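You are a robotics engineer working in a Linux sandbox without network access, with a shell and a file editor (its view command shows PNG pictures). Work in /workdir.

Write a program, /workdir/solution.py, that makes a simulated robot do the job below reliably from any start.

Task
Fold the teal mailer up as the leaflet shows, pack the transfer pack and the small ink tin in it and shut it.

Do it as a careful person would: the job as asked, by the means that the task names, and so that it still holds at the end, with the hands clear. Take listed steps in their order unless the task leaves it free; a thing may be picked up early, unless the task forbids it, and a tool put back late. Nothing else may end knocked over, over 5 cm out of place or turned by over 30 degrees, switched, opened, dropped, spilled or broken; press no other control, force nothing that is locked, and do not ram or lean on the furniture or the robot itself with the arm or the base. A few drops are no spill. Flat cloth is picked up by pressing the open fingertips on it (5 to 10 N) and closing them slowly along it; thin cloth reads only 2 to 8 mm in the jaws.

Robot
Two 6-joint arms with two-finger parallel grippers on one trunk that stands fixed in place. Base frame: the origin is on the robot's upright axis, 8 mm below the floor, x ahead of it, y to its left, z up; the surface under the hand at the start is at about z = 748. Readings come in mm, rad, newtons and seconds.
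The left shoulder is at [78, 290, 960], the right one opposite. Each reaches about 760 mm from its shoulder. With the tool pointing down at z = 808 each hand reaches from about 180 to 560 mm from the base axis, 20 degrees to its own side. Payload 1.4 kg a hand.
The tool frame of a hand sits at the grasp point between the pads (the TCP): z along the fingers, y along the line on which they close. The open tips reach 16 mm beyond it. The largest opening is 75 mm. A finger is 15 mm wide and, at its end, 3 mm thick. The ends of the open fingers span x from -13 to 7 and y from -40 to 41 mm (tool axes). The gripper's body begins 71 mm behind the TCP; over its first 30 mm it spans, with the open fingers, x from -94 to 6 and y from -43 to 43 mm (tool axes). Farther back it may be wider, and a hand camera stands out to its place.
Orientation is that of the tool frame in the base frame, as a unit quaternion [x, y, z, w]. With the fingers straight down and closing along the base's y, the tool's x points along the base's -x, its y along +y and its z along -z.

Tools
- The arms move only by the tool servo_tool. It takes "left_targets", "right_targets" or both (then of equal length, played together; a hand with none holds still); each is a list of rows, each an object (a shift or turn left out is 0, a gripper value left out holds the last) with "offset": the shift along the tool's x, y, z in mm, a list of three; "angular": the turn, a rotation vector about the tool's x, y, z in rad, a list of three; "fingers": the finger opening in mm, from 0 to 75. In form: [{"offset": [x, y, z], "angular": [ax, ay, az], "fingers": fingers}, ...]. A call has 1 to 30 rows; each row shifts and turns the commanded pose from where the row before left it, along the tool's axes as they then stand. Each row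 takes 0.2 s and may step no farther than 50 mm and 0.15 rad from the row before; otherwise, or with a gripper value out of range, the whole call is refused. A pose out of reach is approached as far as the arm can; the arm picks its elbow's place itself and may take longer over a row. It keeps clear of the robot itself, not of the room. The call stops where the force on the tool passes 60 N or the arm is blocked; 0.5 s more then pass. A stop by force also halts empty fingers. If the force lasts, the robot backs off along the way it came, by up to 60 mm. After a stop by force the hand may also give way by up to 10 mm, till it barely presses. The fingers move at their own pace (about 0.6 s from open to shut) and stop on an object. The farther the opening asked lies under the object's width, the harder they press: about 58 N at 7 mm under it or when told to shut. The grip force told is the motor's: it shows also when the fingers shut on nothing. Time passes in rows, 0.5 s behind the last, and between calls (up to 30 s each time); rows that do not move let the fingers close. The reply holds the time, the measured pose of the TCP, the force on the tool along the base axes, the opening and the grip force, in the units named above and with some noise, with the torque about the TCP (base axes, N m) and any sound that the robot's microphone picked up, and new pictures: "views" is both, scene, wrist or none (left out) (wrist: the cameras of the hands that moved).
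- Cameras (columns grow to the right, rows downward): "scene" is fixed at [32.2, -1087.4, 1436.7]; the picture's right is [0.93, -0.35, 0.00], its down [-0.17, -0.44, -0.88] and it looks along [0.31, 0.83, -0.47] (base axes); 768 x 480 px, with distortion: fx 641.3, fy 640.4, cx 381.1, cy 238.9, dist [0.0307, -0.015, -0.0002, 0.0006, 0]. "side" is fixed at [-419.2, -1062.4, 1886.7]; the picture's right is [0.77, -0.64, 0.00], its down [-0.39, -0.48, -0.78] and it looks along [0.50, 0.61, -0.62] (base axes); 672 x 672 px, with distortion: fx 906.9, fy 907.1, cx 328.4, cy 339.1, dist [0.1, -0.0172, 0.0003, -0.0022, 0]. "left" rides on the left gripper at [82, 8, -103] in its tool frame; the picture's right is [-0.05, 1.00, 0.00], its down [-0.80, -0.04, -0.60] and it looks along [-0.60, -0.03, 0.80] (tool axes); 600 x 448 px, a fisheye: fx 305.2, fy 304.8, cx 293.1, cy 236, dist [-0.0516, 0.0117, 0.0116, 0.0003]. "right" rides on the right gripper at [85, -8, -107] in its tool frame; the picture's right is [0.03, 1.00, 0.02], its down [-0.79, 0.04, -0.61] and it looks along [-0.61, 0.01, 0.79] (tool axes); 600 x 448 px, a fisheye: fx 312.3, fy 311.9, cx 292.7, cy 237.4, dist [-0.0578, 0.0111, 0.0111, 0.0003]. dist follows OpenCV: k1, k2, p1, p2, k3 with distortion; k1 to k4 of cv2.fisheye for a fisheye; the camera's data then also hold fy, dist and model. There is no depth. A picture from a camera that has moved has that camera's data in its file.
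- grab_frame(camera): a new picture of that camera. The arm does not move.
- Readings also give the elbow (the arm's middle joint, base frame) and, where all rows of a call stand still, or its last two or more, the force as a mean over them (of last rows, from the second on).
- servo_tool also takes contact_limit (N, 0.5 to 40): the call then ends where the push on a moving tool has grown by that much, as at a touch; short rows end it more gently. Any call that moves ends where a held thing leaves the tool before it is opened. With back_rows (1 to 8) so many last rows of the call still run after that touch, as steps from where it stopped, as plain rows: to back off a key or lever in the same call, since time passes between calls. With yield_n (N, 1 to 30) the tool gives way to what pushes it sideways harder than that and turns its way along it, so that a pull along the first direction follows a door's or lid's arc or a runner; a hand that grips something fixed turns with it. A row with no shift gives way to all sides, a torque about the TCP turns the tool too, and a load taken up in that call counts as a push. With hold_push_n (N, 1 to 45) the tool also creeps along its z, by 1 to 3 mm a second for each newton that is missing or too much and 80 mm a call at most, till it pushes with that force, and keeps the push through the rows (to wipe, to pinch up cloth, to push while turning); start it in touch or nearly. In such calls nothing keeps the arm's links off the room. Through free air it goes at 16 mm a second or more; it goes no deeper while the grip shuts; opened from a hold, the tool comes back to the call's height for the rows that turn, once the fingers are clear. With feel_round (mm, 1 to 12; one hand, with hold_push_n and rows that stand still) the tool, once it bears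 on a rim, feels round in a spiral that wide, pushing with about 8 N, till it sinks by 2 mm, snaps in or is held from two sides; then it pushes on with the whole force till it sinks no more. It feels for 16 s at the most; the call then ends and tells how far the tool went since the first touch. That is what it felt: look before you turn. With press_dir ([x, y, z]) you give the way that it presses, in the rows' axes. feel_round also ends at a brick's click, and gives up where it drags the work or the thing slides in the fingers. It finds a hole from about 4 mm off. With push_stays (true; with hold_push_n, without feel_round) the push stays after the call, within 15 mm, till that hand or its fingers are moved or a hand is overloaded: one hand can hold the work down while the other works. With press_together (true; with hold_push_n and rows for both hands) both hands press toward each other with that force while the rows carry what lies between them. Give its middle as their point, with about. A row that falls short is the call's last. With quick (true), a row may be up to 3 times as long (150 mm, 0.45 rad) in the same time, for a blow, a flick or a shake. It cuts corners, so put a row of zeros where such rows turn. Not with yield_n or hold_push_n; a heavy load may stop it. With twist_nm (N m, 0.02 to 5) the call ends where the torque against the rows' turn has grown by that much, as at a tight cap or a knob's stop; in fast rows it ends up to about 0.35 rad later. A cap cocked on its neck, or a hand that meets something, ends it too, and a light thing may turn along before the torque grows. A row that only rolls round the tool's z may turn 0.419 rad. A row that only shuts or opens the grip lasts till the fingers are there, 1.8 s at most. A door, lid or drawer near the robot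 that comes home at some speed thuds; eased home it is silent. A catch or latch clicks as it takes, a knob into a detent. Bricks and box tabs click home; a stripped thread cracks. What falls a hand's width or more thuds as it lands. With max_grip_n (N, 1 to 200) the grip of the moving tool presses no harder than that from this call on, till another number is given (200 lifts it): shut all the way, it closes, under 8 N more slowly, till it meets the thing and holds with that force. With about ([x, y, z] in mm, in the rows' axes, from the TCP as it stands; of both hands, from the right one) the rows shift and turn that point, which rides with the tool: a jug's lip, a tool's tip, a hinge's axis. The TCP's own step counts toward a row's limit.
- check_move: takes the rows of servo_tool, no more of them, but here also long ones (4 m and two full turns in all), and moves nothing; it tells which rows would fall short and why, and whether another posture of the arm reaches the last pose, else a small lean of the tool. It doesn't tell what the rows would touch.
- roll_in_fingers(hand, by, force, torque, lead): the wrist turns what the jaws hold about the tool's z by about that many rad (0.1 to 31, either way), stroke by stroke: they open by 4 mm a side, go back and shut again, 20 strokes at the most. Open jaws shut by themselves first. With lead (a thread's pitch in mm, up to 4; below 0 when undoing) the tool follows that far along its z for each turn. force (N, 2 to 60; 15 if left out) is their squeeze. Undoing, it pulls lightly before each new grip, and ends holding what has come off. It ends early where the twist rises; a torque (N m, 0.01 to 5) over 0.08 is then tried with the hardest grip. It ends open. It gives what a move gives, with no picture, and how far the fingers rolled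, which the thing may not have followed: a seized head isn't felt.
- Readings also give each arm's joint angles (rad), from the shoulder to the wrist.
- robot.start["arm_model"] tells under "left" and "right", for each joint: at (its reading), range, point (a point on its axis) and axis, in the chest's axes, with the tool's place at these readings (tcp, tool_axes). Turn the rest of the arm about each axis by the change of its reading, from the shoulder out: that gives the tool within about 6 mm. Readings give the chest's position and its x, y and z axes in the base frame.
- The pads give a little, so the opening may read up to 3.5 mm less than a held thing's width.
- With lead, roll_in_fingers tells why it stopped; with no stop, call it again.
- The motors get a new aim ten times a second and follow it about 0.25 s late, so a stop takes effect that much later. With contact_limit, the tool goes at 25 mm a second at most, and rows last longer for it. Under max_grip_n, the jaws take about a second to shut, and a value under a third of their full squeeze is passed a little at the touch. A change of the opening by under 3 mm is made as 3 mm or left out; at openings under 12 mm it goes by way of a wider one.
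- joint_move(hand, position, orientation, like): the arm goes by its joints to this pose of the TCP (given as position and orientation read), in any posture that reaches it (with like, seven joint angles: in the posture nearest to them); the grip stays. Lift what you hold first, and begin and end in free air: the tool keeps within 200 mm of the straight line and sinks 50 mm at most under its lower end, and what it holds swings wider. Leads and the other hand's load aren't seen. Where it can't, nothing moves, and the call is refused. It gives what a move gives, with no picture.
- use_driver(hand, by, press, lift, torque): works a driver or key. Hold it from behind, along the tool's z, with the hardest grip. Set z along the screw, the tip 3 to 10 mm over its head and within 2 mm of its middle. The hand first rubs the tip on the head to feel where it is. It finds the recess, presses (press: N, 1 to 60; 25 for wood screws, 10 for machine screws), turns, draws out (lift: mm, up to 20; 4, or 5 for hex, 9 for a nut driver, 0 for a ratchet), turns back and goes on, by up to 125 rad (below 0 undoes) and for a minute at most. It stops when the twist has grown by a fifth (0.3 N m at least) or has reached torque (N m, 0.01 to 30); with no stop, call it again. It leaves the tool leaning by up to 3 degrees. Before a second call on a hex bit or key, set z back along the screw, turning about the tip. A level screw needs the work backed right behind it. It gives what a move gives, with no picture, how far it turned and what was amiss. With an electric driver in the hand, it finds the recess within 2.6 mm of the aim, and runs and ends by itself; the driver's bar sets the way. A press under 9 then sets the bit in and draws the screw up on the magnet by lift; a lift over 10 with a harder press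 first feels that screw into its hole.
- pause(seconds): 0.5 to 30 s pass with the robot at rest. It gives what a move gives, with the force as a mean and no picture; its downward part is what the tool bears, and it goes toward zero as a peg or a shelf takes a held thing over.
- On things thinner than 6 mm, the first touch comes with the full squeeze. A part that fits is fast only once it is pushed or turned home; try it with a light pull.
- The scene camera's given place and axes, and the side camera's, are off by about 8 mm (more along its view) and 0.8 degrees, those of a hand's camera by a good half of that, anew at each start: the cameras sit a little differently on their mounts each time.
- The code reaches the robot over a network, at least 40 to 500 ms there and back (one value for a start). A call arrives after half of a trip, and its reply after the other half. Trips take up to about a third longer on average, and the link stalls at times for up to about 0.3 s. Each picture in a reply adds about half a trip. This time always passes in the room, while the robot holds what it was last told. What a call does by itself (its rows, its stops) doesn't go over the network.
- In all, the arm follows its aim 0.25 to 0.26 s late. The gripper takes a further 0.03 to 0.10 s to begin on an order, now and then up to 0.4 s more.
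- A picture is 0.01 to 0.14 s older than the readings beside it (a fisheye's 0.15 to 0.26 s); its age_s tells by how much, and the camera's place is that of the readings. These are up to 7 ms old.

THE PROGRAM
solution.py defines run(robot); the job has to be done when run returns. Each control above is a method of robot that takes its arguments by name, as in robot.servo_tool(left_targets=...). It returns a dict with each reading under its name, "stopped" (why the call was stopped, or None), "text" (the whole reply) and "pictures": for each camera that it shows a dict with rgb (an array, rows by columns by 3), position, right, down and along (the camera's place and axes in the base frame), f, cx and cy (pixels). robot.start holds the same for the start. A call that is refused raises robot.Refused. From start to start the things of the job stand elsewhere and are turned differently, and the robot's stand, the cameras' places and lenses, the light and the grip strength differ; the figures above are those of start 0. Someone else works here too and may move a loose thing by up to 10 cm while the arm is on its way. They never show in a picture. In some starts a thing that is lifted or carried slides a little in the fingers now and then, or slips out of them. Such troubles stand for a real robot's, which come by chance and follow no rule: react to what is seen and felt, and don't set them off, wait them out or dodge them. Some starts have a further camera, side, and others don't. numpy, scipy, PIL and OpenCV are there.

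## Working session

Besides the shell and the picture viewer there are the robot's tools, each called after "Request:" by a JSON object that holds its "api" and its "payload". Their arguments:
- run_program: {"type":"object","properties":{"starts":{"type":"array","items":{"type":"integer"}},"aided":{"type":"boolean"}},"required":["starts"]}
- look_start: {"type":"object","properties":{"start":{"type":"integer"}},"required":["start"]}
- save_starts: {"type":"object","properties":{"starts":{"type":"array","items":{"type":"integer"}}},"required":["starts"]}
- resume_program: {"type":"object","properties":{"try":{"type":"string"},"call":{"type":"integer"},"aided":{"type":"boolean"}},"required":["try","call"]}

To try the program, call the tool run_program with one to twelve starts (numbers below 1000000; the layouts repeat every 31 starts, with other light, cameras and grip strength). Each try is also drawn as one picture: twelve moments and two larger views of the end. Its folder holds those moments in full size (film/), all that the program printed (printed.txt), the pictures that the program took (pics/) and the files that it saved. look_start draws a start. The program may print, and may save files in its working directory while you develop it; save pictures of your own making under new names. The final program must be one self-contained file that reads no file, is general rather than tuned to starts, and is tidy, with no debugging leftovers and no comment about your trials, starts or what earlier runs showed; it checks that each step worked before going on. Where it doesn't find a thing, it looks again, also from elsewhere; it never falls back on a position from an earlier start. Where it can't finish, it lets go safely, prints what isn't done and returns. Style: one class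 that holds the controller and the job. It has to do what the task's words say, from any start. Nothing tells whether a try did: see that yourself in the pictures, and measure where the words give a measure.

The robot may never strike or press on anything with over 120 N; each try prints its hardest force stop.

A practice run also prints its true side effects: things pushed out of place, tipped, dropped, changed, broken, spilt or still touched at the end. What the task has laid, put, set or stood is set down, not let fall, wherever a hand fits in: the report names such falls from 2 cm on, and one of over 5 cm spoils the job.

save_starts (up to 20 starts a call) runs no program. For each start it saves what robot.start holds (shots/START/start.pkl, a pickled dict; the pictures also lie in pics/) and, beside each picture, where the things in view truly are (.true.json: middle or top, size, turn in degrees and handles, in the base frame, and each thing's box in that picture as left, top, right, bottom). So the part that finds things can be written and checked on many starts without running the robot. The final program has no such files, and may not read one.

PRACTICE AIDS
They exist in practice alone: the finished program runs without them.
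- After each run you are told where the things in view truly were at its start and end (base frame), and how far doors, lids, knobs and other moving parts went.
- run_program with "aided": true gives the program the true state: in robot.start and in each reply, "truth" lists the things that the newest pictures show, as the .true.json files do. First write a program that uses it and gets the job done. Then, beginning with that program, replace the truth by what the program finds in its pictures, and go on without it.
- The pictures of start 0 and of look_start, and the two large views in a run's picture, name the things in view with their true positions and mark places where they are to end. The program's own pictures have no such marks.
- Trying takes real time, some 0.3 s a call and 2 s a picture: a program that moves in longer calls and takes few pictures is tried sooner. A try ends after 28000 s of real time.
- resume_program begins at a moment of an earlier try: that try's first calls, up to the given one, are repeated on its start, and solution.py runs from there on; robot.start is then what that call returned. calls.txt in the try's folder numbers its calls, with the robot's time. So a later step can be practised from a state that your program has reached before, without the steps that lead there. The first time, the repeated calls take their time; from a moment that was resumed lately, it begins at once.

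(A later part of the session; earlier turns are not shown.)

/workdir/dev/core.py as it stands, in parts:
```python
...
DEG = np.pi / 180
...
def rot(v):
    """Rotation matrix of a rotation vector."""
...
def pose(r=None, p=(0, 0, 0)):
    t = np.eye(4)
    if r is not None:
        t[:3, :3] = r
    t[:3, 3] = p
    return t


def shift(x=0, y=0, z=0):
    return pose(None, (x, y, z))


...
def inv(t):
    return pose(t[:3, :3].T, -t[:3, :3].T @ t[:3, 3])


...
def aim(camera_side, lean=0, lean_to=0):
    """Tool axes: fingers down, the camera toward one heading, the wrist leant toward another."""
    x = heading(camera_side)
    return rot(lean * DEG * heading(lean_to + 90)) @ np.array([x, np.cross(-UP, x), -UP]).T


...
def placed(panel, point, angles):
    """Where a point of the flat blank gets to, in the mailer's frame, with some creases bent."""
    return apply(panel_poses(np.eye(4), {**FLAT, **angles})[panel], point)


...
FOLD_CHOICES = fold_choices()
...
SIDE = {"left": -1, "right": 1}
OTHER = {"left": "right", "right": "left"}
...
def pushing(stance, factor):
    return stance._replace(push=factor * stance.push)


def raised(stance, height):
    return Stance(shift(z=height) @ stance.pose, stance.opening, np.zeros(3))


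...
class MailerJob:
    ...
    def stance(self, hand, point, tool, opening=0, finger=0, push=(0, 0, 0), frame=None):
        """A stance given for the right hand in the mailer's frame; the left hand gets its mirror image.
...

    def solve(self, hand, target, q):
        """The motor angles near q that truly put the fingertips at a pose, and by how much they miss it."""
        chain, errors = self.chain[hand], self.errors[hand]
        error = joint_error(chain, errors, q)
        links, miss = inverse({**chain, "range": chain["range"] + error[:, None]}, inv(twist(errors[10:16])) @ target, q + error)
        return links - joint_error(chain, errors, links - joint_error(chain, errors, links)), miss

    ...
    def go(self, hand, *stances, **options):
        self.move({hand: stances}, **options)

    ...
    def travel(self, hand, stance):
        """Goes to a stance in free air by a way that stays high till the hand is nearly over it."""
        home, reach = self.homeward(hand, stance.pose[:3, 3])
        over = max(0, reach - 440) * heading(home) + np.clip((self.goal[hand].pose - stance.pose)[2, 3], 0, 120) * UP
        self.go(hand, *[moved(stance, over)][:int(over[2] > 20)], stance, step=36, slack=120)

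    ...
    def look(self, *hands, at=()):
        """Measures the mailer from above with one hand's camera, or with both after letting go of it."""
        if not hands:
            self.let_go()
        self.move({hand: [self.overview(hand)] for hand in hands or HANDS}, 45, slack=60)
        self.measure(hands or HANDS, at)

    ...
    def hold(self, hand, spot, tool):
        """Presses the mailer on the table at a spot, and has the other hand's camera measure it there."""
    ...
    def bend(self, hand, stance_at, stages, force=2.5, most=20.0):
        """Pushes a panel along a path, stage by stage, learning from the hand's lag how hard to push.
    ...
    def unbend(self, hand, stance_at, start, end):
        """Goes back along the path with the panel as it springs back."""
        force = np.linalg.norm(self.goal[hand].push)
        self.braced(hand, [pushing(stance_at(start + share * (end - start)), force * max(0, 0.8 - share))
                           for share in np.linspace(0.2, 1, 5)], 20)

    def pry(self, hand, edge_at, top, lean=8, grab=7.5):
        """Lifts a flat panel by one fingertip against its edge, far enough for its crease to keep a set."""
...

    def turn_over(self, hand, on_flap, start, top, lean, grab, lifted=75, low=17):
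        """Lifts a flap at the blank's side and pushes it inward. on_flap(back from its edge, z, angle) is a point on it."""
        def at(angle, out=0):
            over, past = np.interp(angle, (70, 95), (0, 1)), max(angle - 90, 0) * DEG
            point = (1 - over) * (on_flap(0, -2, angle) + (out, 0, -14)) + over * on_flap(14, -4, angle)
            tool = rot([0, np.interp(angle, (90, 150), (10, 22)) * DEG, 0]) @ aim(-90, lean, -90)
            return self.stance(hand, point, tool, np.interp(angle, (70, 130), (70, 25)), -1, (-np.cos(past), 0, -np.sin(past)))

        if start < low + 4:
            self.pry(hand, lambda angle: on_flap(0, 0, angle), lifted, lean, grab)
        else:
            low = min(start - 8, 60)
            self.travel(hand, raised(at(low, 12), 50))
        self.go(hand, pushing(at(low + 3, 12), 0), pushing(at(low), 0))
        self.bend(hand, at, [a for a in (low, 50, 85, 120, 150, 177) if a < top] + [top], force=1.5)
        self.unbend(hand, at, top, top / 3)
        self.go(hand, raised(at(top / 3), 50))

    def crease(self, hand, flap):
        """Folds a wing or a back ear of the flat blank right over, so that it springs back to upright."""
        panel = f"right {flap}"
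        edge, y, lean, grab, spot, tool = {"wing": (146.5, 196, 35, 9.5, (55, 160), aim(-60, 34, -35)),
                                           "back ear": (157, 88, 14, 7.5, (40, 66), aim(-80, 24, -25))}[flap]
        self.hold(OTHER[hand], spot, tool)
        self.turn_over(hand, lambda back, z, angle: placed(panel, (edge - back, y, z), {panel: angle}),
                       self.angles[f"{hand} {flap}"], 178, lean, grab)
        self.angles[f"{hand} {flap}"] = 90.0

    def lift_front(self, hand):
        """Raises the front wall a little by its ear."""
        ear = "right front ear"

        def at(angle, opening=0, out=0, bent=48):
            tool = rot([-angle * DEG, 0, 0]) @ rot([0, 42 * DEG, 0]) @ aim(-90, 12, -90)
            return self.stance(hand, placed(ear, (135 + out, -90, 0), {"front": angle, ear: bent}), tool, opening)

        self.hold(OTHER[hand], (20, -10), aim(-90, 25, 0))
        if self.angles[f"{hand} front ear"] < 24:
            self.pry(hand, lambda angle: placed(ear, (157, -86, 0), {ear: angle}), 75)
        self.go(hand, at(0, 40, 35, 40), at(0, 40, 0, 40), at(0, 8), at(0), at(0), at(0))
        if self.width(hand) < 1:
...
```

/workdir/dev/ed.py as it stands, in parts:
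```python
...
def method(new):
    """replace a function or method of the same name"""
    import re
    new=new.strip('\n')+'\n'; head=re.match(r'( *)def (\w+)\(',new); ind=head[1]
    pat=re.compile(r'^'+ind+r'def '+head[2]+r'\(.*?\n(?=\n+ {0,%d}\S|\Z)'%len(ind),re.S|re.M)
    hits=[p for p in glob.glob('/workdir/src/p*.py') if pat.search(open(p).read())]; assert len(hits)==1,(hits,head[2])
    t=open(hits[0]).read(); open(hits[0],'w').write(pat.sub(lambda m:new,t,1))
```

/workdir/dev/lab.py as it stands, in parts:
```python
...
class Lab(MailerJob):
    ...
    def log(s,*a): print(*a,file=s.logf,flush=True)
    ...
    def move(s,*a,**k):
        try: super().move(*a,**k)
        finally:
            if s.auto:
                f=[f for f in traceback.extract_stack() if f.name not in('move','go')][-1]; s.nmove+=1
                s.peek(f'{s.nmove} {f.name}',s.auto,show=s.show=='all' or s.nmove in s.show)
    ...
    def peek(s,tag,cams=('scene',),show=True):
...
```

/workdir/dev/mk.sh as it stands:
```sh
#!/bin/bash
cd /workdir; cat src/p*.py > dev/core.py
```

```bash
cd /workdir && cat dev/lab.py; cat L; cat S; cat dev/ed.py
```

```text
import os,pickle,time,glob,traceback
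os.system('/workdir/dev/mk.sh')
from core import *
np.set_printoptions(suppress=True,linewidth=200,precision=1)
NAMES={'back':'back wall','front':'front wall','lid':'lid','tuck':'tuck flap'}; SH={'back':'B','front':'F','lid':'lid','tuck':'tuck'}
for sd in HANDS:
    for n,t,k in(('back ear','back ear','be'),('front ear','front ear','fe'),('outer','outer wall','o'),('top','wall top','t'),('inner','inner wall','i'),('wing','lid wing','w')):
        NAMES[f'{sd} {n}']=f'{sd} {t}'; SH[f'{sd} {n}']=sd[0].upper()+k
KEYS=set(pickle.load(open('/workdir/shots/8/start.pkl','rb')))|{'truth','stopped','text','pictures'}
class Spy:
    def __init__(s,robot,lab): s._r=robot; s.lab=lab; s.start=robot.start; s.Refused=robot.Refused
    def __getattr__(s,n):
        f=getattr(s._r,n)
        def g(**k):
            s.lab.calls+=1; r=f(**k)
            if r.get('pictures'): s.rgb=list(r['pictures'].values())[0]['rgb']
            if 'truth' in r and r.get('pictures'): s.lab.truth.update({t['name']:{**t,'call':s.lab.calls} for t in r['truth']})
            for key in r:
                if key not in KEYS and not any(w in key for w in('joints allow','mean force','taken','stops so far')): s.lab.log('   KEY',key,r[key])
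            return r
        return g
class Lab(MailerJob):
    def __init__(s,robot,resume=None):
        s.logf=open('log.txt','w'); s.shots=[]; s.calls=0; s.truth={}; s.t0=time.time()
        if resume:
            s.__dict__.update(pickle.load(open(glob.glob(f'/workdir/runs/{resume}.pkl')[0],'rb'))); s.robot=Spy(robot,s); s.views=[]; s.failures=(RuntimeError,robot.Refused); s.things=getattr(s,'things',{}); s.done=getattr(s,'done',set()); s.leeway=LEEWAY; s.target=getattr(s,'target',flat_pose(390,0,s.floor[2,3],-90)); s.droop=getattr(s,'droop',{h:np.zeros(6) for h in HANDS})
            s.goal={h:g._replace(push=g.push*np.ones(3)) for h,g in s.goal.items()}
        else: super().__init__(Spy(robot,s))
    def log(s,*a): print(*a,file=s.logf,flush=True)
    def save(s,name,say=1):
        pickle.dump({k:v for k,v in s.__dict__.items() if k not in('robot','logf','shots','t0','auto','show','nmove','zoom','views','failures')},open(name+'.pkl','wb')); say and s.log('SAVED',name,'call',s.calls,'clock',s.reply['clock'],'real',round(time.time()-s.t0))
    clicks=0; last={}; auto=None; zoom=0; show=(); nmove=0
    def move(s,*a,**k):
        try: super().move(*a,**k)
        finally:
            if s.auto:
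                f=[f for f in traceback.extract_stack() if f.name not in('move','go')][-1]; s.nmove+=1
                s.peek(f'{s.nmove} {f.name}',s.auto,show=s.show=='all' or s.nmove in s.show)
    def own(s,h): return apply(inv(s.floor),s.tip(h)[:3,3])*[SIDE[h],1,1]
    def true_floor(s):
        m=s.truth['teal mailer']; return flat_pose(*m['centre'],m['yaw'])
    def anchor(s): s.world=s.floor@inv(s.true_floor())
    def cheat(s):
        z=s.floor[2,3]; s.floor=s.world@s.true_floor(); s.floor[2,3]=z
        s.angles.update({k:s.truth['teal mailer '+n]['now'] for k,n in NAMES.items() if 'teal mailer '+n in s.truth})
    def shot(s,im,tag):
        im=cv2.resize(im,(480,360),interpolation=cv2.INTER_AREA); cv2.putText(im,tag,(5,20),0,.6,(0,0,255),2); s.shots.append(im)
        S=s.shots+[s.shots[0]*0]*(-len(s.shots)%4); cv2.imwrite('m.png',np.vstack([np.hstack(S[i:i+4]) for i in range(0,len(S),4)]))
    def peek(s,tag,cams=('scene',),show=True):
        T={}
        for c in cams:
            r=s.robot.grab_frame(camera=c); T.update({t['name']:t for t in r.get('truth',[])}); p=r['pictures'][c]; im=p['rgb'][...,::-1]
            if c in('scene','side'):
                u=project(p,apply(s.floor,[0,30,80]),camera_pose(p)); w=520*p['f']/np.linalg.norm(s.floor[:3,3]-p['position'])
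                im=cv2.warpAffine(im,np.array([[w/480,0,u[0]-w/2],[0,w/480,u[1]-w*3/8]]),(480,360),flags=cv2.INTER_CUBIC|cv2.WARP_INVERSE_MAP)
            elif s.zoom:
                u=project(p,apply(s.read_pose(c),[0,0,0]),camera_pose(p)); w=s.zoom
                im=cv2.warpAffine(im,np.array([[w/480,0,u[0]-w/2],[0,w/480,u[1]-w*3/8]]),(480,360),flags=cv2.INTER_CUBIC|cv2.WARP_INVERSE_MAP)
            if show: s.shot(im,tag)
        a=' '.join(f"{SH[k]}={T['teal mailer '+n]['now']:.0f}" for k,n in NAMES.items() if 'teal mailer '+n in T and abs(T['teal mailer '+n]['now']-s.last.get(k,0))>1.6 and not s.last.update({k:T['teal mailer '+n]['now']}))
        m=T.get('teal mailer'); mm=''
        if m and hasattr(s,'world'):
            d=inv(s.floor)@s.world@s.true_floor(); mm=f"box{d[:3,3].round().astype(int)} yaw{yaw_of(d):.0f} tilt{m['tilt']}"
        s.log(tag,'|',a,'|',mm,*[f"{h[0]}{s.own(h).round().astype(int)} e{(s.floor[:3,:3].T@(s.tip(h)-s.goal[h].pose)[:3,3]*[SIDE[h],1,1]).round().astype(int)} f{(s.floor[:3,:3].T@s.reply[h+'_contact_force']*[SIDE[h],1,1]).round().astype(int)} w{s.width(h):.0f} g{s.reply[h+'_grasp_force']:.0f}" for h in HANDS if s.own(h)[2]<280])
def on(name,p,**a):
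    A=dict.fromkeys(PANELS,0.); A.update({k.replace('_',' '):v for k,v in a.items()}); return apply(panel_poses(np.eye(4),A)[name],p)
def traced(name,after=None):
    f=getattr(Lab,name)
    if f.__name__=='g': return
    def g(s,*a,**k):
        try: return f(s,*a,**k)
        finally: after(s,name,*a)
    setattr(Lab,name,g)
def place_log(s,name,*a):
    m=s.truth['teal mailer']
    s.log(name,*[x[:,:2].astype(int).tolist() if isinstance(x,np.ndarray) else x for x in a[:1]],'est',s.floor[:3,3].round(),round(yaw_of(s.floor)),'true',np.array(m['centre']),m['yaw'],*[f"{n[-4:]}{t.centre[:2].round()}{(t.centre-s.truth[n]['centre'])[:2].round()}" for n,t in s.things.items() if n in s.truth and name!='slide'])
def _view(s,name):
    v=MailerJob.view(s,name); tag=[f.name for f in traceback.extract_stack() if f.name not in('_view','g','sight','<listcomp>')][-1]
    pickle.dump(dict({k:x for k,x in v.items() if k not in('rgb','chroma','teal','clear')},clear=cv2.imencode('.png',v['clear'].astype(np.uint8))[1],truth=dict(s.truth),floor=s.floor,angles=dict(s.angles),world=getattr(s,'world',None),tag=tag,tip=s.tip(name),png=cv2.imencode('.png',s.robot.rgb)[1]),open(f'v{s.calls:03d}_{name}.pkl','wb')); return v
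Lab.view=_view
def load_views(run,tag=None):
    out=[]
    for k,f in enumerate(sorted(glob.glob(f'/workdir/runs/{run}/v[0-9]*.pkl'))):
        d=pickle.load(open(f,'rb')); a,b=os.path.split(f)
        if tag and d['tag'] not in tag: continue
        rgb=cv2.imdecode(d['png'],1) if 'png' in d else cv2.imread([p for p in sorted(glob.glob(f'{a}/pics/*.png')) if '/000' not in p][k])[...,::-1]
        v=make_view({**d,'rgb':rgb},d['pose']); out.append({**d,**v,'clear':cv2.imdecode(d['clear'],0).astype(np.float32),'evidence':v['evidence']*cv2.imdecode(d['clear'],0),'file':a.split('/')[-1]+' '+b[1:-4]})
    return out
def montage(ims,cols,f='a'):
    ims=ims+[ims[0]*0]*(-len(ims)%cols); cv2.imwrite(f'/workdir/v/{f}.png',np.vstack([np.hstack(ims[i:i+cols]) for i in range(0,len(ims),cols)]))
def guarded(f):
    def run(robot):
        try: f(robot)
        except Exception as e: print(repr(e)[:300],repr(e.__context__ or "")[:150],[(x.name,x.lineno) for x in traceback.extract_tb(e.__traceback__) if x.name not in('g','go','move','mv','p2')][1:],file=sys.stdout if hasattr(robot,'lab') else open('err.txt','w'))
    return run
import sys
def truth_line(s):
    a=' '.join(f"{SH[k]}={s.truth['teal mailer '+n]['now']:.0f}" for k,n in NAMES.items() if 'teal mailer '+n in s.truth and abs(s.truth['teal mailer '+n]['now']-s.last.get(k,0))>2.6 and not s.last.update({k:s.truth['teal mailer '+n]['now']}))
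    d=inv(s.floor)@s.world@s.true_floor(); return f"{a} | box{d[:2,3].round().astype(int)} yaw{yaw_of(d):.0f} "
def cheat_measure(s,views,*a,**k):
    s.log([f.name for f in traceback.extract_stack() if f.name not in('look','cheat_measure','g')][-1],s.calls,truth_line(s)); s.cheat(); s.save(f'c{s.calls}',0)

def _measure(s,hands,parts):
    tag=[f.name for f in traceback.extract_stack() if f.name not in('look','_measure','g')][-1]
    try: MailerJob.measure(s,hands,parts)
    except RuntimeError: tag+=' LOST'; raise
    finally:
        if s.truth:
            if not hasattr(s,'world'): s.anchor()
            e=' '.join(f"{SH[k]}{s.angles[k]-s.truth['teal mailer '+n]['now']:+.0f}" for k,n in NAMES.items() if 'teal mailer '+n in s.truth and s.truth['teal mailer '+n].get('call',0)>=s.calls-1 and abs(s.angles[k]-s.truth['teal mailer '+n]['now'])>5)
            s.log(tag,s.calls,truth_line(s),e and 'ERR '+e,f"{s.fit['share']:.2f}" if s.fit['share']<.8 else '')
        else:
            s.log(tag,s.calls,' '.join(f"{SH[k]}={s.angles[k]:.0f}" for k in NAMES if abs(s.angles[k]-s.last.get(k,0))>4 and not s.last.update({k:s.angles[k]})),f"{s.fit['share']:.2f}" if s.fit['share']<.8 else '')
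        s.save(f'c{s.calls}',0)
Lab.measure=_measure
import core
def _track(*a): Lab.fit=track(*a); return Lab.fit
core.track=_track
def draw_fit(v,floor,angles,cam=None):
    im=np.clip(v['rgb'][...,::-1]*1.25,0,255).astype(np.uint8).copy(); v={**v,'pose':v['pose'] if cam is None else cam}
    n,l,uv,nm,kind=outline_in(v,panel_poses(floor,angles)); off=find_edges(v,uv,nm,kind,2)
    for p,o,k in zip(uv,off,kind): cv2.circle(im,(int(p[0]),int(p[1])),1,(0,255,0) if np.isfinite(o) else (0,0,255) if k!=SHADE_STEP else (255,0,255),-1)
    cv2.putText(im,v['file'],(5,20),0,.5,(0,0,255),1); return im
def true_state(v):
    m=v['truth']['teal mailer']; F=v['world']@flat_pose(*m['centre'],m['yaw']); F[2,3]=v['floor'][2,3]
    return F,{**v['angles'],**{k:v['truth']['teal mailer '+n]['now'] for k,n in NAMES.items() if 'teal mailer '+n in v['truth']}}

def _attempt(s,parts,step,*a):
    s.log('>>',step.__name__,*[x for x in a if isinstance(x,str)]); MailerJob.attempt(s,parts,step,*a)
    if step.__name__=='put_in': s.log('filled',s.filled(),*[apply(inv(s.true_floor()),s.truth[n]['centre']).round() for n in(PACK,TIN) if n in s.truth])
def _recover(s,e):
    s.log('TROUBLE',s.calls,str(e)[:150],[f'{x.name}:{x.lineno}' for x in traceback.extract_tb(e.__traceback__) if x.name not in('g','go','move','mv','p2','attempt')]); s.troubles=getattr(s,'troubles',0)+1
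    if s.troubles>s.patience: raise SystemError('too many troubles')
    MailerJob.recover(s,e)
Lab.patience=2
Lab.attempt=_attempt; Lab.recover=_recover
def stepwise(name):
    """split the moves made directly by a method into one move a stance"""
    go=MailerJob.go
    def g(s,hand,*st,**k):
        if sys._getframe(1).f_code.co_name!=name: return go(s,hand,*st,**k)
        for x in st: go(s,hand,x,**k)
    Lab.go=g
def stepbraced(name):
    br=MailerJob.braced
    def g(s,hand,st,*a):
        if sys._getframe(1).f_code.co_name!=name: return br(s,hand,st,*a)
        for x in st: br(s,hand,[x],*a)
    Lab.braced=g
#!/bin/bash
rm -f /workdir/v/m.png; for d in $(ls -d /workdir/runs/* | sort | tail -${1:-1}); do echo ${d##*/}; sed -E 's/ tilt0//; s/ w0 g[0-9]+//g; s/ g-?0\b//g; s/ [A-Za-z]+=-?1\b//g; s/\[ +/[/g; s/ +/ /g; s/ yaw-?0 / /; s/([0-9])\.([] ])/\1\2/g' $d/log.txt; tail -5 $d/printed.txt; cat $d/err.txt 2>/dev/null; cp $d/m.png /workdir/v/m.png 2>/dev/null; done
#!/usr/bin/env python3
"""compact step log of the last n runs"""
import sys,glob,re,os
a=sys.argv[1] if len(sys.argv)>1 else '1'
for d in (sorted(glob.glob('/workdir/runs/*'))[-int(a):] if a.isdigit() and len(a)<3 else sorted(glob.glob('/workdir/runs/'+a))):
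    out=[]
    for l in open(d+'/log.txt'):
        l=re.sub(r' +',' ',l.strip()); l=re.sub(r'\[ ','[',l); l=re.sub(r' yaw-?[01]\b','',l); l=re.sub(r'\| box\[-?[0-3] -?[0-3]\]','',l); l=re.sub(r'(\d)\.([] ])',r'\1\2',l)
        l=re.sub(r'^(attempt|hold|fold_side|raise_front|tuck_in) ','@',l).replace('KEY heard ','').replace('; the commanded pose is now the measured one','').replace('the held thing ','').replace(' hand)',')')
        l=re.sub(r' +',' ',l).strip()
        if 'stops so far' in l: continue
        if re.fullmatch(r'@\d+',l) and len(sys.argv)<3: continue
        out.append(l)
    o=' '.join(out)
    for x,y in(('>> crease ','>'),('>> ','>'),('left','L'),('right','R'),('transfer ',''),('small ink ',''),('find_mailer ','f@')): o=o.replace(x,y)
    if len(sys.argv)<3:
        cut=[m.start() for m in re.finditer('TROUBLE|>fold_side|>bring|>set_aside',o)]
        if cut and o[:cut[0]].count('>')<=11 and o[cut[0]:cut[0]+2]=='>f': o='(flat ok) '+o[cut[0]:]
    print('##',d.split('/')[-1],o[:1500]); print(*open(d+'/printed.txt').read().splitlines()[-1:],open(d+'/err.txt').read() if os.path.exists(d+'/err.txt') else '')
import glob
def sub(old,new,count=1):
    hits=[p for p in glob.glob('/workdir/src/p*.py')+['/workdir/dev/lab.py'] if old in open(p).read()]
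    assert len(hits)==1,(hits,old[:60]); t=open(hits[0]).read(); assert count==0 or t.count(old)==count,(t.count(old),old[:60]); open(hits[0],'w').write(t.replace(old,new))
def method(new):
    """replace a function or method of the same name"""
    import re
    new=new.strip('\n')+'\n'; head=re.match(r'( *)def (\w+)\(',new); ind=head[1]
    pat=re.compile(r'^'+ind+r'def '+head[2]+r'\(.*?\n(?=\n+ {0,%d}\S|\Z)'%len(ind),re.S|re.M)
    hits=[p for p in glob.glob('/workdir/src/p*.py') if pat.search(open(p).read())]; assert len(hits)==1,(hits,head[2])
    t=open(hits[0]).read(); open(hits[0],'w').write(pat.sub(lambda m:new,t,1))
```

```bash
cd /workdir && cat src/p5_placing.py src/p22_strokes.py; grep -n "def aim" -A12 src/p1_geometry.py; grep -n "^PANELS" -B22 -A22 src/p1_geometry.py
```

```text
    # ---------------------------------------------------------- the pack and the tin

    def table(self):
        return self.floor[2, 3] - HALF_CARD

    def reaches(self, hand, *stances):
        farther = shift(*(-5 * heading(self.homeward(hand, stances[0].pose[:3, 3])[0])))
        return all(self.solve(hand, farther @ stance.pose, self.easy_posture(hand, stance))[1] < 1 for stance in stances)

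    def spot(self, views):
        """Notes where the pack and the tin lie, by the pictures that agree and see them from nearest."""
        seen = {}
        for view in views:
            for name, things in things_in(view, self.table()).items():
                seen.setdefault(name, []).extend((t, np.linalg.norm(t.centre - view["pose"][:3, 3]) ** -3) for t in things
                                                 if min(self.homeward(hand, t.centre)[1] for hand in HANDS) < 700)
        for name, things in seen.items():
            if things:
                self.things[name] = max(things, key=lambda a: a[1] + sum(w for t, w in things if np.linalg.norm(t.centre - a[0].centre) < 30))[0]

    def grasp(self, hand, name, upright):
        """Open fingers on the table, astride a thing, as upright as the arm's reach allows."""
        thing = self.things[name]
        home = self.homeward(hand, thing.centre)[0]
        best = home + 0.2 * wrap(yaw_of(self.goal[hand].pose) - home)
        sides = sorted((thing.yaw, thing.yaw + 180), key=lambda side: abs(wrap(side - best))) if name == PACK else [home]
        leans = [(lean, tilt) for lean in (0, 9, 18, 26, 34, -10, -20) for tilt in (0, 3, -3, 7, -7, 11, -11)
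                 if not upright or (0 <= lean <= 18 and abs(tilt) <= 3)]
        for lean, tilt in sorted(leans, key=lambda x: abs(x[0] - 4) + 4 * abs(x[1])):
            for side in sides:
                stance = Stance(pose(aim(side) @ rot([tilt * DEG, -lean * DEG, 0]), thing.centre), 75, -UP)
                stance = stance._replace(pose=shift(z=40 * abs(tilt) * DEG) @ stance.pose)
                if self.reaches(hand, stance, raised(stance, 60)):
                    return stance
        raise RuntimeError(f"the {name} is out of reach")

    def pick(self, name, upright=False):
        """Takes a thing off the table. Returns the hand, and its pose in the thing's frame."""
        for _ in range(5):
            hand, expected = self.nearer_hand(name), self.things[name]
            stance = self.grasp(hand, name, upright)
            self.travel(hand, raised(stance, 60))
            self.settle()
            del self.things[name]
            self.spot([self.view(hand)])
            if name in self.things and np.linalg.norm(self.things[name].centre - expected.centre) < 20:
                break
        else:
            raise RuntimeError(f"the {name} wasn't found under the hand")
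        stance, thing = self.grasp(hand, name, upright), self.things.pop(name)
        self.go(hand, raised(stance, 30))
        self.go(hand, pushing(stance, 0), pushing(stance, 2.5), pushing(stance, 2.5), step=10)
        height = (self.tip(hand) - stance.pose)[2, 3]
        if height > 11:
            raise RuntimeError(f"a finger came down on the {name}")
        stance = raised(stance, height + 3)
        self.go(hand, stance, stance)
        self.shut_on(hand, THING_GRIP)
        side = yaw_of(stance.pose)
        held = inv(flat_pose(*thing.centre, side)) @ self.tip(hand)
        held[1, 3], held[2, 3] = 0, held[2, 3] - height
        self.go(hand, raised(self.goal[hand], 22), step=15, sliding=0)
        self.check_held(hand, name)
        return hand, held, thing

    def shut_on(self, hand, force):
        self.reply = self.robot.servo_tool(**{f"{hand}_targets": [{"fingers": 0}] + [{}] * 3}, max_grip_n=force)
        self.goal[hand] = self.goal[hand]._replace(opening=0)

    def check_held(self, hand, name):
        if not 40 < self.width(hand) < 68:
            raise RuntimeError(f"the {name} isn't in the fingers")

    def set_down(self, hand, *stances):
        """Lowers what a hand holds till it bears on what is under it, and lets go."""
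        last = stances[-1]._replace(push=-2 * UP)
        self.go(hand, *stances, last, last, step=12, sliding=0)
        free = Stance(pose(last.pose[:3, :3], (*last.pose[:2, 3], self.tip(hand)[2, 3] + 1)), self.width(hand) + 9, np.zeros(3))
        self.goal[hand] = last._replace(opening=self.width(hand))
        self.go(hand, free, free, free, raised(free, 25), raised(free, 85), step=20, max_grip_n=200)

    def in_way(self, clear):
        return [name for name, thing in self.things.items() if look_up(clear, [thing.centre])[0] < thing.length / 2]

    def set_aside(self, name, clear):
        """Moves a thing to the nearest spot of the table that a chart gives as clear."""
        hand, thing, grid = self.nearer_hand(name), self.things[name], table_grid(self.table(), CELL)
        reach = np.linalg.norm((grid - self.chain[hand]["point"][0])[..., :2], axis=2)
        spare = np.min([clear - 12, self.ground - 15, self.room - 20], 0) - thing.length / 2
        cost = np.linalg.norm(grid - thing.centre, axis=2) + 4 * np.maximum(np.abs(reach - 340) - 100, 0) - 20 * np.minimum(spare, 0)
        spot = grid.reshape(-1, 3)[(cost + 1e4 * (grid[..., 0] < 250)).argmin()]
        hand, held, thing = self.pick(name)
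        side = self.homeward(hand, spot)[0]
        down = Stance(flat_pose(*spot, side) @ held, 0, np.zeros(3))
        self.go(hand, raised(down, 20), step=22, slack=40, sliding=0)
        self.set_down(hand, down)
        self.things[name] = thing._replace(centre=spot, yaw=side)

    def nearer_hand(self, name):
        if name not in self.things:
            self.search(name)
        return min(HANDS, key=lambda hand: self.homeward(hand, self.things[name].centre)[1])

    def put_in(self, name, x, aside):
        """Sets a thing down in the open box at a place along its width, coming down a little aside of that."""
        def at(x, y, z):
            frame = self.floor @ flat_pose(x, y, z + HALF_CARD, 90 - 90 * SIDE[hand])
            return Stance(frame @ held, 0, np.zeros(3))

        if self.homeward(self.nearer_hand(name), self.things[name].centre)[1] > 490:
            self.set_aside(name, distance_from(draw_blank([self.floor])))
        self.park(OTHER[self.nearer_hand(name)])
        hand, held, _ = self.pick(name, upright=True)
        self.go(hand, at(215 * SIDE[hand], -25, 28), at(185 * SIDE[hand], -25, 78), at(x + aside, -15, 78), step=25, slack=60, sliding=0)
        self.check_held(hand, name)
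        self.set_down(hand, at(x + aside, 1, 70), at(x + aside, 1, 8), at(x, 1, 4), at(x, 1, 0))

    # ---------------------------------------------------------- placing the mailer

    def work_place(self):
        """The place nearest to the handiest one where the blank has room and its floor lies on the table."""
        def cost(place):
            crowded = max(0, 10 - look_up(self.room, apply(place, RIM)).min())
            over = max(0, 4 - look_up(self.ground, apply(place, np.c_[PANELS["floor"][3], np.zeros(4)])).min())
            return np.linalg.norm(place[:2, 3] - (WORK_X, 0)) + 3 * abs(yaw_of(place) + 90) + 3 * crowded + 1.2 * over

        return min((flat_pose(WORK_X + x, y, self.floor[2, 3], yaw) for x in range(-12, 9, 4) for y in range(-30, 31, 15)
                    for yaw in (-96, -93, -90, -87, -84)), key=cost)

    def astray(self):
        """How far the mailer is from its work place. Ahead and back count most, as the arms' reach is tight there."""
        x, y = (self.floor - self.target)[:2, 3]
        return max(abs(x), 0.7 * abs(y), 2.7 * abs(wrap(yaw_of(self.floor) - yaw_of(self.target))))

    def slide(self, nooks, places):
        """Slides the blank through some places with both hands' fingertips on the table, in two of its nooks."""
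        def at(hand, place, out=0, push=(0, 0, 0)):
            nook = nooks[HANDS.index(hand)]
            point = apply(place, nook[:3] + out * heading(nook[3]) - HALF_CARD * UP)
            home, reach = self.homeward(hand, point)
            return Stance(pose(aim(home, np.interp(reach, (380, 465, 490, 570), (-10, 0, 8, 30)), home), point), 0, np.array(push))

        def along(hand):
            tips = np.array([[at(h, place).pose[:3, 3] for place in places] for h in (hand, OTHER[hand])])
            pushes = 2.4 * unit(np.gradient(tips[0], axis=0)) + 0.8 * unit(tips[1] - tips[0]) - 2 * UP
            return [at(hand, place, 0, push) for place, push in zip(places, pushes)]

        self.move({hand: [raised(at(hand, places[0], 16), 65)] for hand in HANDS})
        self.settle()
        for hand in HANDS:
            self.sight(hand)
        if apart(self.floor, places[0]) > 25:
            return
        first, last = self.floor, places[-1]
        inward = {hand: -2 * UP - 3 * first[:3, :3] @ heading(nook[3]) for hand, nook in zip(HANDS, nooks)}
        self.move({hand: [raised(at(hand, first, 16), 15)] for hand in HANDS})
        self.move({hand: [at(hand, first, 12), at(hand, first, 12, -2 * UP), at(hand, first, 0, inward[hand]), *along(hand),
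                          along(hand)[-1], at(hand, last), raised(at(hand, last, 5), 25)] for hand in HANDS}, 14)
        self.floor = last

    def place_blank(self):
        """Turns the blank's front to the robot, with the pack and the tin out of its way."""
        target = self.target
        for _ in range(12):
            shoulders = [self.chain[hand]["point"][0] for hand in HANDS]
            strokes = [] if self.astray() < 10 else plan_strokes(self.floor, target, shoulders, self.ground, self.room)
            swept = draw_blank([self.floor] + [place for _, places in strokes for place in places])
            clear = np.minimum(distance_from(swept) - 25, distance_from(draw_blank([target])) - 50)
            in_way = self.in_way(clear)
            if not in_way and not strokes:
                break
            try:
                if in_way:
                    self.set_aside(in_way[0], clear)
                else:
                    self.slide(*strokes[0])
            except self.failures as trouble:
                self.recover(trouble)
            self.find_blank()
        if self.astray() > 35:
            raise RuntimeError("the blank couldn't be brought within reach of both hands")


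# ------------------------------------------------------------------ sliding the flat blank

MIDDLE = shift(y=55)                                  # of the smallest circle round the blank
RIM = EDGE_POINT[np.linalg.norm(EDGE_POINT - MIDDLE[:3, 3], axis=1) > 190][::4]
# The blank's inside corners: where a fingertip sits, the heading of the way out, the spread of pushes that it takes.
NOOKS = np.array([(s * x, y, 0, 90 - s * (90 - out), spread) for s in (1, -1)
                  for x, y, out, spread in ((114, 128, 20, 53), (163, 67, 45, 33), (163, -67, -45, 33), (95, 244, 36, 24))]
                 + [(0, -118, 0, -90, 40)])
FACING = np.array([[(a - b)[:3] @ heading(a[3]) > np.linalg.norm((a - b)[:3]) * np.cos(a[4] * DEG) for b in NOOKS] for a in NOOKS])
CAGES = np.argwhere(FACING & FACING.T)                # two fingertips in such a pair of nooks carry the blank along


def plan_strokes(floor, target, shoulders, ground, room):
    """Strokes that slide the blank to a place, or as near as can be: for each, the hands' nooks and the places on its way."""
    def carried(points, states):
        turn = np.exp(1j * DEG * states[..., 2:])
        xy = states[..., :1] + 1j * states[..., 1:2] + turn * ((points - MIDDLE[:3, 3]) @ (1, 1j, 0))
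        return np.stack([xy.real, xy.imag], -1)

    start = np.r_[(floor @ MIDDLE)[:2, 3], yaw_of(target) + wrap(yaw_of(floor) - yaw_of(target))]
    goal = np.r_[(target @ MIDDLE)[:2, 3], yaw_of(target)]
    least = min(8, *(look_up(room, apply(place, RIM)).min() - 4 for place in (floor, target)))
    beam = best = [(np.inf, start, 0, [])]
    for _ in range(5):
        options = []
        for _, state, effort, strokes in beam:
            ends = [np.r_[state[:2] + share * (goal - state)[:2] + (aside, 0), state[2] + turn * np.clip((goal - state)[2], -66, 66)]
                    for share in (0, 0.5, 1) for aside in (-70, -35, 0, 35) for turn in np.linspace(0, 1, 6)]
            ways = np.linspace(state, ends, 7, axis=1)
            tips = carried(NOOKS[:, :3], ways)
            margin = (tips[:, :, CAGES[:, 0], 1] - tips[:, :, CAGES[:, 1], 1]).min(1) - 90
            margin = np.where((NOOKS[CAGES, 0] == 0).any(1), np.minimum(margin, 2), margin)    # the shallow notch comes last
            for shoulder, nooks in zip(shoulders, CAGES.T):
                reach = np.linalg.norm(tips - shoulder[:2], axis=3)
                farthest = np.where(np.gradient(reach, axis=1) > 1, 485, 580)    # a leaning fingertip jams when pushed outward
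                spare = np.min([farthest - reach, reach - 185, tips[..., 0] - 195, look_up(ground, tips) - 22, look_up(room, tips) - 45], 0)
                margin = np.minimum(margin, spare.min(1)[:, nooks])
            fits = (look_up(room, carried(RIM, ways)).min((1, 2)) > least) & (look_up(ground, ways).min(1) > 50)
            for way, spare in zip(ways[fits], margin[fits]):
                if spare.max() > 0:
                    left, more = np.linalg.norm((way[-1] - goal) * (1, 1, 4)), effort + 0.2 * max(0, 30 - spare.max())
                    options.append((left, way[-1], more, strokes + [(CAGES[spare.argmax()], way)]))
        options = {tuple(o[1] // (15, 15, 4)): o for o in sorted(options, key=lambda o: -o[0] - o[2])}
        beam = sorted(options.values(), key=lambda o: o[0] + o[2])[:25]
        if beam and beam[0][0] < best[0][0] - 8:
            best = beam
        if best[0][0] < 8:
            break
    return [(NOOKS[cage], [flat_pose(x, y, floor[2, 3], yaw) @ inv(MIDDLE) for x, y, yaw in way]) for cage, way in best[0][3]]
96:def aim(camera_side, lean=0, lean_to=0):
97-    """Tool axes: fingers down, the camera toward one heading, the wrist leant toward another."""
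98-    x = heading(camera_side)
99-    return rot(lean * DEG * heading(lean_to + 90)) @ np.array([x, np.cross(-UP, x), -UP]).T
100-
101-
102-# ------------------------------------------------------------------ the arms
103-
104-JOINTS = [0, 1, 3, 4, 5, 6]
105-TIP = shift(z=16)                                   # from the TCP to the fingers' ends
106-STIFFNESS = np.array([80, 80, 80, 17, 17, 14]) * 1e3  # N mm per rad
107-FRICTION_LAG = np.array([0.003, 0.012, 0.006, 0.004, 0.006, 0.006])
108-RANGE_MARGIN = np.c_[[0.04, 0.04, 0.5, 0.04, 0.04, 0.04], [-0.04] * 6]    # the elbow is never quite stretched
197-        "front": ("floor", (0, -61.4), (-1, 0), both([(99.8, -124.4), (99.8, -61.4)])),
198-        "back": ("floor", (0, 61.4), (1, 0), both([(99.8, 61.4), (99.8, 124.5)])),
199-        "lid": ("back", (0, 124.5), (1, 0), both([(92, 124.5), (92, 244.2)])),
200-        "tuck": ("lid", (0, 244.2), (1, 0), both([(88.5, 244.2), (88.5, 284), (84, 296), (72, 301)])),
201-    }
202-    ear = [(99.8, 64.5), (153, 64.5), (157, 68), (157, 106.5), (131, 120), (99.8, 122.5)]
203-    beside = {
204-        "outer": ("floor", 103.2, [(103.2, -61.4), (166.2, -61.4), (166.2, 61.4), (103.2, 61.4)]),
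205-        "top": ("outer", 166.2, [(166.2, -58), (172.9, -58), (172.9, 58), (166.2, 58)]),
206-        "inner": ("top", 172.9, [(172.9, -58), (234, -55), (234, 55), (172.9, 58)]),
207-        "front ear": ("front", 99.8, [(x, -y) for x, y in ear[::-1]]),
208-        "back ear": ("back", 99.8, ear),
209-        "wing": ("lid", 92, [(92, 128), (105, 132), (118, 141.5), (132, 157), (146.5, 178), (146.5, 220), (92, 238)]),
210-    }
211-    for side, s in (("left", -1), ("right", 1)):
212-        for name, (parent, crease, outline) in beside.items():
213-            parent = f"{side} {parent}" if parent in beside else parent
214-            panels[f"{side} {name}"] = (parent, (s * crease, 0), (0, -s), [(s * x, y) for x, y in outline[::s]])
215-    return {name: (parent, np.array([*point, 0.0]), np.array([*axis, 0.0]), np.array(outline, float))
216-            for name, (parent, point, axis, outline) in panels.items()}
217-
218-
219:PANELS = die_line()
220-FLAT = dict.fromkeys(PANELS, 0.0)
221-
222-
223-def panel_poses(floor, angles):
224-    """For each panel, the pose that takes it from the flat blank to where it stands. The floor can tip backward."""
225-    poses = {}
226-    for name, (parent, point, axis, _) in PANELS.items():
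227-        r = rot(axis * angles[name] * DEG)
228-        poses[name] = poses.get(parent, floor) @ pose(r, point - r @ point)
229-    return poses
230-
231-
232-def placed(panel, point, angles):
233-    """Where a point of the flat blank gets to, in the mailer's frame, with some creases bent."""
234-    return apply(panel_poses(np.eye(4), {**FLAT, **angles})[panel], point)
235-
236-
237-def edge_samples(step=5.0):
238-    """Points along all panels' edges, in the flat blank: panel number, point, outward direction."""
239-    rows = []
240-    for k, (_, _, _, outline) in enumerate(PANELS.values()):
241-        for a, b in zip(outline, np.roll(outline, -1, 0)):
```

View /workdir/start0/pics/000_scene.png

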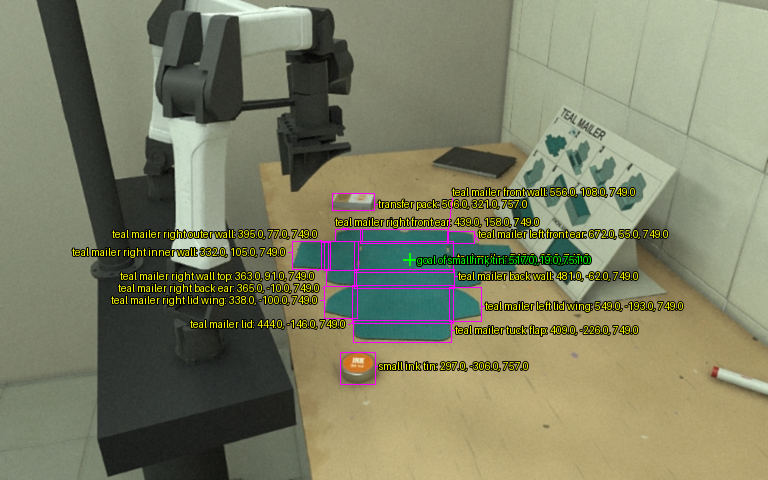

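```bash
cd /workdir
python3 - <<'E'
import sys; sys.path.insert(0,'/workdir/dev'); from ed import *
method('''
    def turn_over(self, hand, stance_at, start, top):
        """Pushes a flap inward from one angle to another, and lets it spring back."""
        self.bend(hand, stance_at, [start] + [a for a in (50, 85, 120, 150, 177) if start < a < top] + [top], force=1.5)
        self.unbend(hand, stance_at, top, top / 3)
        self.go(hand, raised(stance_at(top / 3), 50))
''')
sub('''    def turn_over(self,''','''    def behind(self, hand, on_flap, lean, angle, out=0, ramp=0):
        """The stance whose outer finger pushes a flap inward. on_flap(back from its edge, z, angle) is a point on the flap."""
        over, past = np.interp(angle, (70, 95), (0, 1)), max(angle - 90, 0) * DEG
        point = (1 - over) * (on_flap(0, -2, angle) + (out - 0.35 * ramp, 0, -14)) + over * on_flap(14, -4, angle)
        tool = rot([0, (np.interp(angle, (90, 150), (10, 22)) + ramp) * DEG, 0]) @ aim(-90, lean, -90)
        return self.stance(hand, point, tool, np.interp(angle, (70, 130), (70, 25)), -1, (-np.cos(past), 0, -np.sin(past)))

    def turn_over(self,''')
method('''
    def crease(self, hand, flap):
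        """Folds a wing or a back ear of the flat blank right over, so that it springs back to upright."""
        def on_flap(back, z, angle):
            return placed(f"right {flap}", (edge - back, y, z), {f"right {flap}": angle})

        def at(angle, out=0):
            return self.behind(hand, on_flap, lean, angle, out)

        edge, y, lean, grab, spot, tool = {"wing": (146.5, 196, 35, 9.5, (55, 160), aim(-60, 34, -35)),
                                           "back ear": (157, 88, 14, 7.5, (40, 66), aim(-80, 24, -25))}[flap]
        self.hold(OTHER[hand], spot, tool)
        low = min(self.angles[f"{hand} {flap}"] - 8, 60)
        if low < 13:
            self.pry(hand, lambda angle: on_flap(0, 0, angle), 75, lean, grab)
            low = 17
        else:
            self.travel(hand, raised(at(low, 12), 50))
        self.go(hand, pushing(at(low + 3, 12), 0), pushing(at(low), 0))
        self.turn_over(hand, at, low, 178)
        self.angles[f"{hand} {flap}"] = 90.0
''')
method('''
    def lift_side(self, hand, tipping):
        """Gets a finger under a flat side's edge while the other hand tips the box by some degrees, and pushes the side up."""
        def on_flap(back, z, angle):
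            return placed("right inner", (234 - back, 8, z), {"right outer": angle / 2, "right top": angle / 4, "right inner": angle / 4})

        def at(angle, out=0):
            return self.behind(hand, on_flap, 25, angle, out, np.interp(angle, (30, 70), (20, 0)))

        holder = OTHER[hand]
        held = self.goal[holder]
        self.travel(hand, raised(at(15, 26), 60))
        self.go(hand, pushing(at(15, 26), 0))
        self.go(holder, self.swung(holder, (103, 0, 0), (0, tipping, 0)))
        self.go(hand, pushing(at(15), 0), at(17), step=12)
        self.move({holder: [held], hand: [pushing(at(30), 1.5)]}, 8)
        self.turn_over(hand, at, 30, 140)
        self.angles.update(zip(FOLD_CHOICES[f"{hand} wall"][0], (44.0, 14.0, 0.0)))
''')
sub('''    def solve(self, hand, target, q):''','''    def swung(self, hand, point, turn):
        """A hand's present stance, turned about a point by a rotation vector in degrees; both as for the right hand."""
        mirror, goal = self.floor @ np.diag([SIDE[hand], 1, 1, 1]) @ shift(*point), self.goal[hand]
        return goal._replace(pose=mirror @ pose(rot(np.multiply(turn, DEG)), (0, 0, 0)) @ inv(mirror) @ goal.pose)

    def solve(self, hand, target, q):''')
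E
cat > solution.py <<'E'
import sys; sys.path.insert(0,'/workdir/dev')
from lab import *
@guarded
def run(robot):
    s=Lab(robot,'084_start12/c330')
    s.log(s.angles['back'], s.goal['left'].push)
    s.auto=('scene','right'); s.show=(3,4,5,6,7,8,9,10)
    s.peek('start',s.auto,False)
    s.lift_side('right',5)
    s.auto=None
    s.look('right',at=['right wall'])
E
dev/mk.sh; python3 dev/dry.py 2>&1 | grep -v card | tail -5; grep -n "330" runs/084_start12/log.txt
```

```text
8 dry done
41:fold_side 330 B=90 lid=-42 Lbe=88 Rbe=90 | box[1 1] yaw0  ERR Lbe+6 
```

Request:
{"api": "resume_program", "payload": {"try": "084_start12", "call": 330, "aided": true}}

```text
start 12: the program ran to its end; ended at 654 s after 38 calls; force stops 0; side effects: order box left front ear is still touched; order box left back ear is still touched; picture: runs/088_start12/film.png
truly, at the start (base frame, mm): teal mailer middle [480.0, 30.0, 739.0], turned -135.0 degrees; transfer pack middle [454.0, 385.0, 748.0], turned 54.0 degrees; teal mailer inside top [482.0, 27.0, 741.0], turned -135.0 degrees; small ink tin middle [559.0, -481.0, 746.0], turned 68.0 degrees; teal mailer right inner wall middle [336.0, -116.0, 739.0], turned to 0.0 degrees (shut 90.0, open 0.0); teal mailer left front ear middle [504.0, 185.0, 739.0], turned to -0.0 degrees (shut 90.0, open 0.0)
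truly, at the end (base frame, mm): teal mailer middle [411.0, 10.0, 739.0], turned -90.0 degrees; transfer pack middle [454.0, 385.0, 748.0], turned 54.0 degrees; teal mailer inside top [415.0, 10.0, 741.0], turned -90.0 degrees; small ink tin middle [559.0, -481.0, 746.0], turned 68.0 degrees; teal mailer left back ear middle [445.0, 111.0, 770.0], turned to 89.0 degrees (shut 90.0, open 0.0); teal mailer left front ear middle [376.0, 112.0, 771.0], turned to 87.2 degrees (shut 90.0, open 0.0); teal mailer left outer wall middle [411.0, 145.0, 740.0], turned to 0.8 degrees (shut 90.0, open 0.0); teal mailer left wall top middle [411.0, 180.0, 740.0], turned to 0.0 degrees (shut 90.0, open 0.0); teal mailer left inner wall middle [411.0, 215.0, 741.0], turned to -0.0 degrees (shut 90.0, open 0.0); teal mailer left lid wing middle [495.0, 101.0, 864.0], turned to 93.6 degrees (shut 90.0, open 0.0); teal mailer back wall middle [472.0, 10.0, 771.0], turned to 90.2 degrees (shut 90.0, open 0.0); teal mailer right inner wall middle [411.0, -163.0, 812.0], turned to 1.4 degrees (shut 90.0, open 0.0); teal mailer front wall middle [348.0, 10.0, 771.0], turned to 87.9 degrees (shut 90.0, open 0.0); teal mailer right lid wing middle [495.0, -80.0, 864.0], turned to 94.7 degrees (shut 90.0, open 0.0); teal mailer right wall top middle [411.0, -140.0, 787.0], turned to 1.4 degrees (shut 90.0, open 0.0); teal mailer lid middle [512.0, 10.0, 847.0], turned to -41.9 degrees (shut 90.0, open 0.0)
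truly, parts that move: teal mailer right inner wall turns from 90 (shut) to 0 (open) degrees: 0 at the start, 0 to 8.2 on the way, 1.4 at the end; teal mailer left front ear turns from 90 (shut) to 0 (open) degrees: -0 at the start, -0 to 87.2 on the way, 87.2 at the end; teal mailer left back ear turns from 90 (shut) to 0 (open) degrees: 87.8 at the start, 87.7 to 89 on the way, 89 at the end; teal mailer left outer wall turns from 90 (shut) to 0 (open) degrees: 0.2 at the start, 0.2 to 4.5 on the way, 0.8 at the end; teal mailer left wall top turns from 90 (shut) to 0 (open) degrees: 0 at the start, 0 to 0 on the way, 0 at the end; teal mailer left inner wall turns from 90 (shut) to 0 (open) degrees: -0 at the start, -0 to -0 on the way, -0 at the end; teal mailer left lid wing turns from 90 (shut) to 0 (open) degrees: 93.6 at the start, 93.6 to 93.6 on the way, 93.6 at the end; teal mailer back wall turns from 90 (shut) to 0 (open) degrees: 90 at the start, 90 to 90.3 on the way, 90.2 at the end
```

```bash
cd /workdir && ./L
```

```text
088_start12
90.43426207632538 [0 0 -15.2]
start | B=90 F=88 lid=-42 Lbe=88 Lfe=86 Lw=94 Rbe=90 Rfe=86 Rw=94 | box[1 1 0] l[105 24 25] e[1 -5 -3] f[-1 -2 14] w2 g55 r[146 -25 171] e[0 -2 -4] f[1 -2 0]
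1 travel | | box[1 1 0] l[105 24 24] e[1 -5 -4] f[-1 -3 14] w2 g55 r[222 8 86] e[2 0 -1] f[-1 0 1] w70
2 lift_side | | box[1 1 0] l[105 24 24] e[1 -5 -4] f[0 -4 14] w2 g55 r[222 7 26] e[2 -1 -1] f[0 1 2] w70
3 lift_side | Lo=4 | box[0 1 8] tilt5 l[107 24 25] e[1 -5 -3] f[-1 0 9] w2 g55 r[222 7 26] e[2 -1 -1] f[0 1 2] w70
4 lift_side | | box[0 1 8] tilt4 l[107 24 25] e[1 -5 -3] f[-2 0 9] w2 g55 r[193 5 29] e[-1 -3 -1] f[0 1 -2] w70
5 lift_side | Ro=13 Rt=7 Ri=6 | box[1 1 0] l[104 24 24] e[1 -5 -4] f[2 -6 16] w2 g55 r[187 5 50] e[0 -3 -1] f[1 -1 -4] w70
6 braced | Ro=25 Rt=9 Ri=8 | box[1 2 -1] l[103 24 25] e[0 -5 -3] f[2 -5 17] w2 g55 r[172 5 71] e[2 -3 -4] f[2 -2 -1] w70 g1
7 braced | Ro=55 | box[1 2 -1] l[102 25 25] e[-1 -4 -3] f[2 -5 16] w2 g55 r[128 5 100] e[-4 -3 0] f[3 -2 -2] w58
8 braced | Rfe=88 Ro=78 Rt=6 Ri=6 | box[1 2 -1] l[102 25 25] e[-1 -4 -3] f[3 -6 18] w2 g55 r[100 5 105] e[1 -3 -4] f[2 -3 1] w33 g1
9 braced | Ro=90 Rw=98 | box[1 2 -1] l[103 25 25] e[0 -4 -3] f[0 -5 18] w2 g55 r[85 4 98] e[7 -4 -5] f[2 -1 1] w25 g1
10 braced | Rfe=86 Ro=45 | box[1 2 -1] l[104 25 24] e[1 -4 -4] f[2 -6 18] w2 g55 r[174 7 71] e[1 -1 0] f[-1 -1 2] w70
11 turn_over | Rw=95 | box[1 2 -1] l[104 25 24] e[1 -4 -4] f[1 -5 18] w2 g55 r[173 6 121] e[-1 -2 0] f[0 0 -2] w70
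run 368 | box[3 4] ERR F-6 
```

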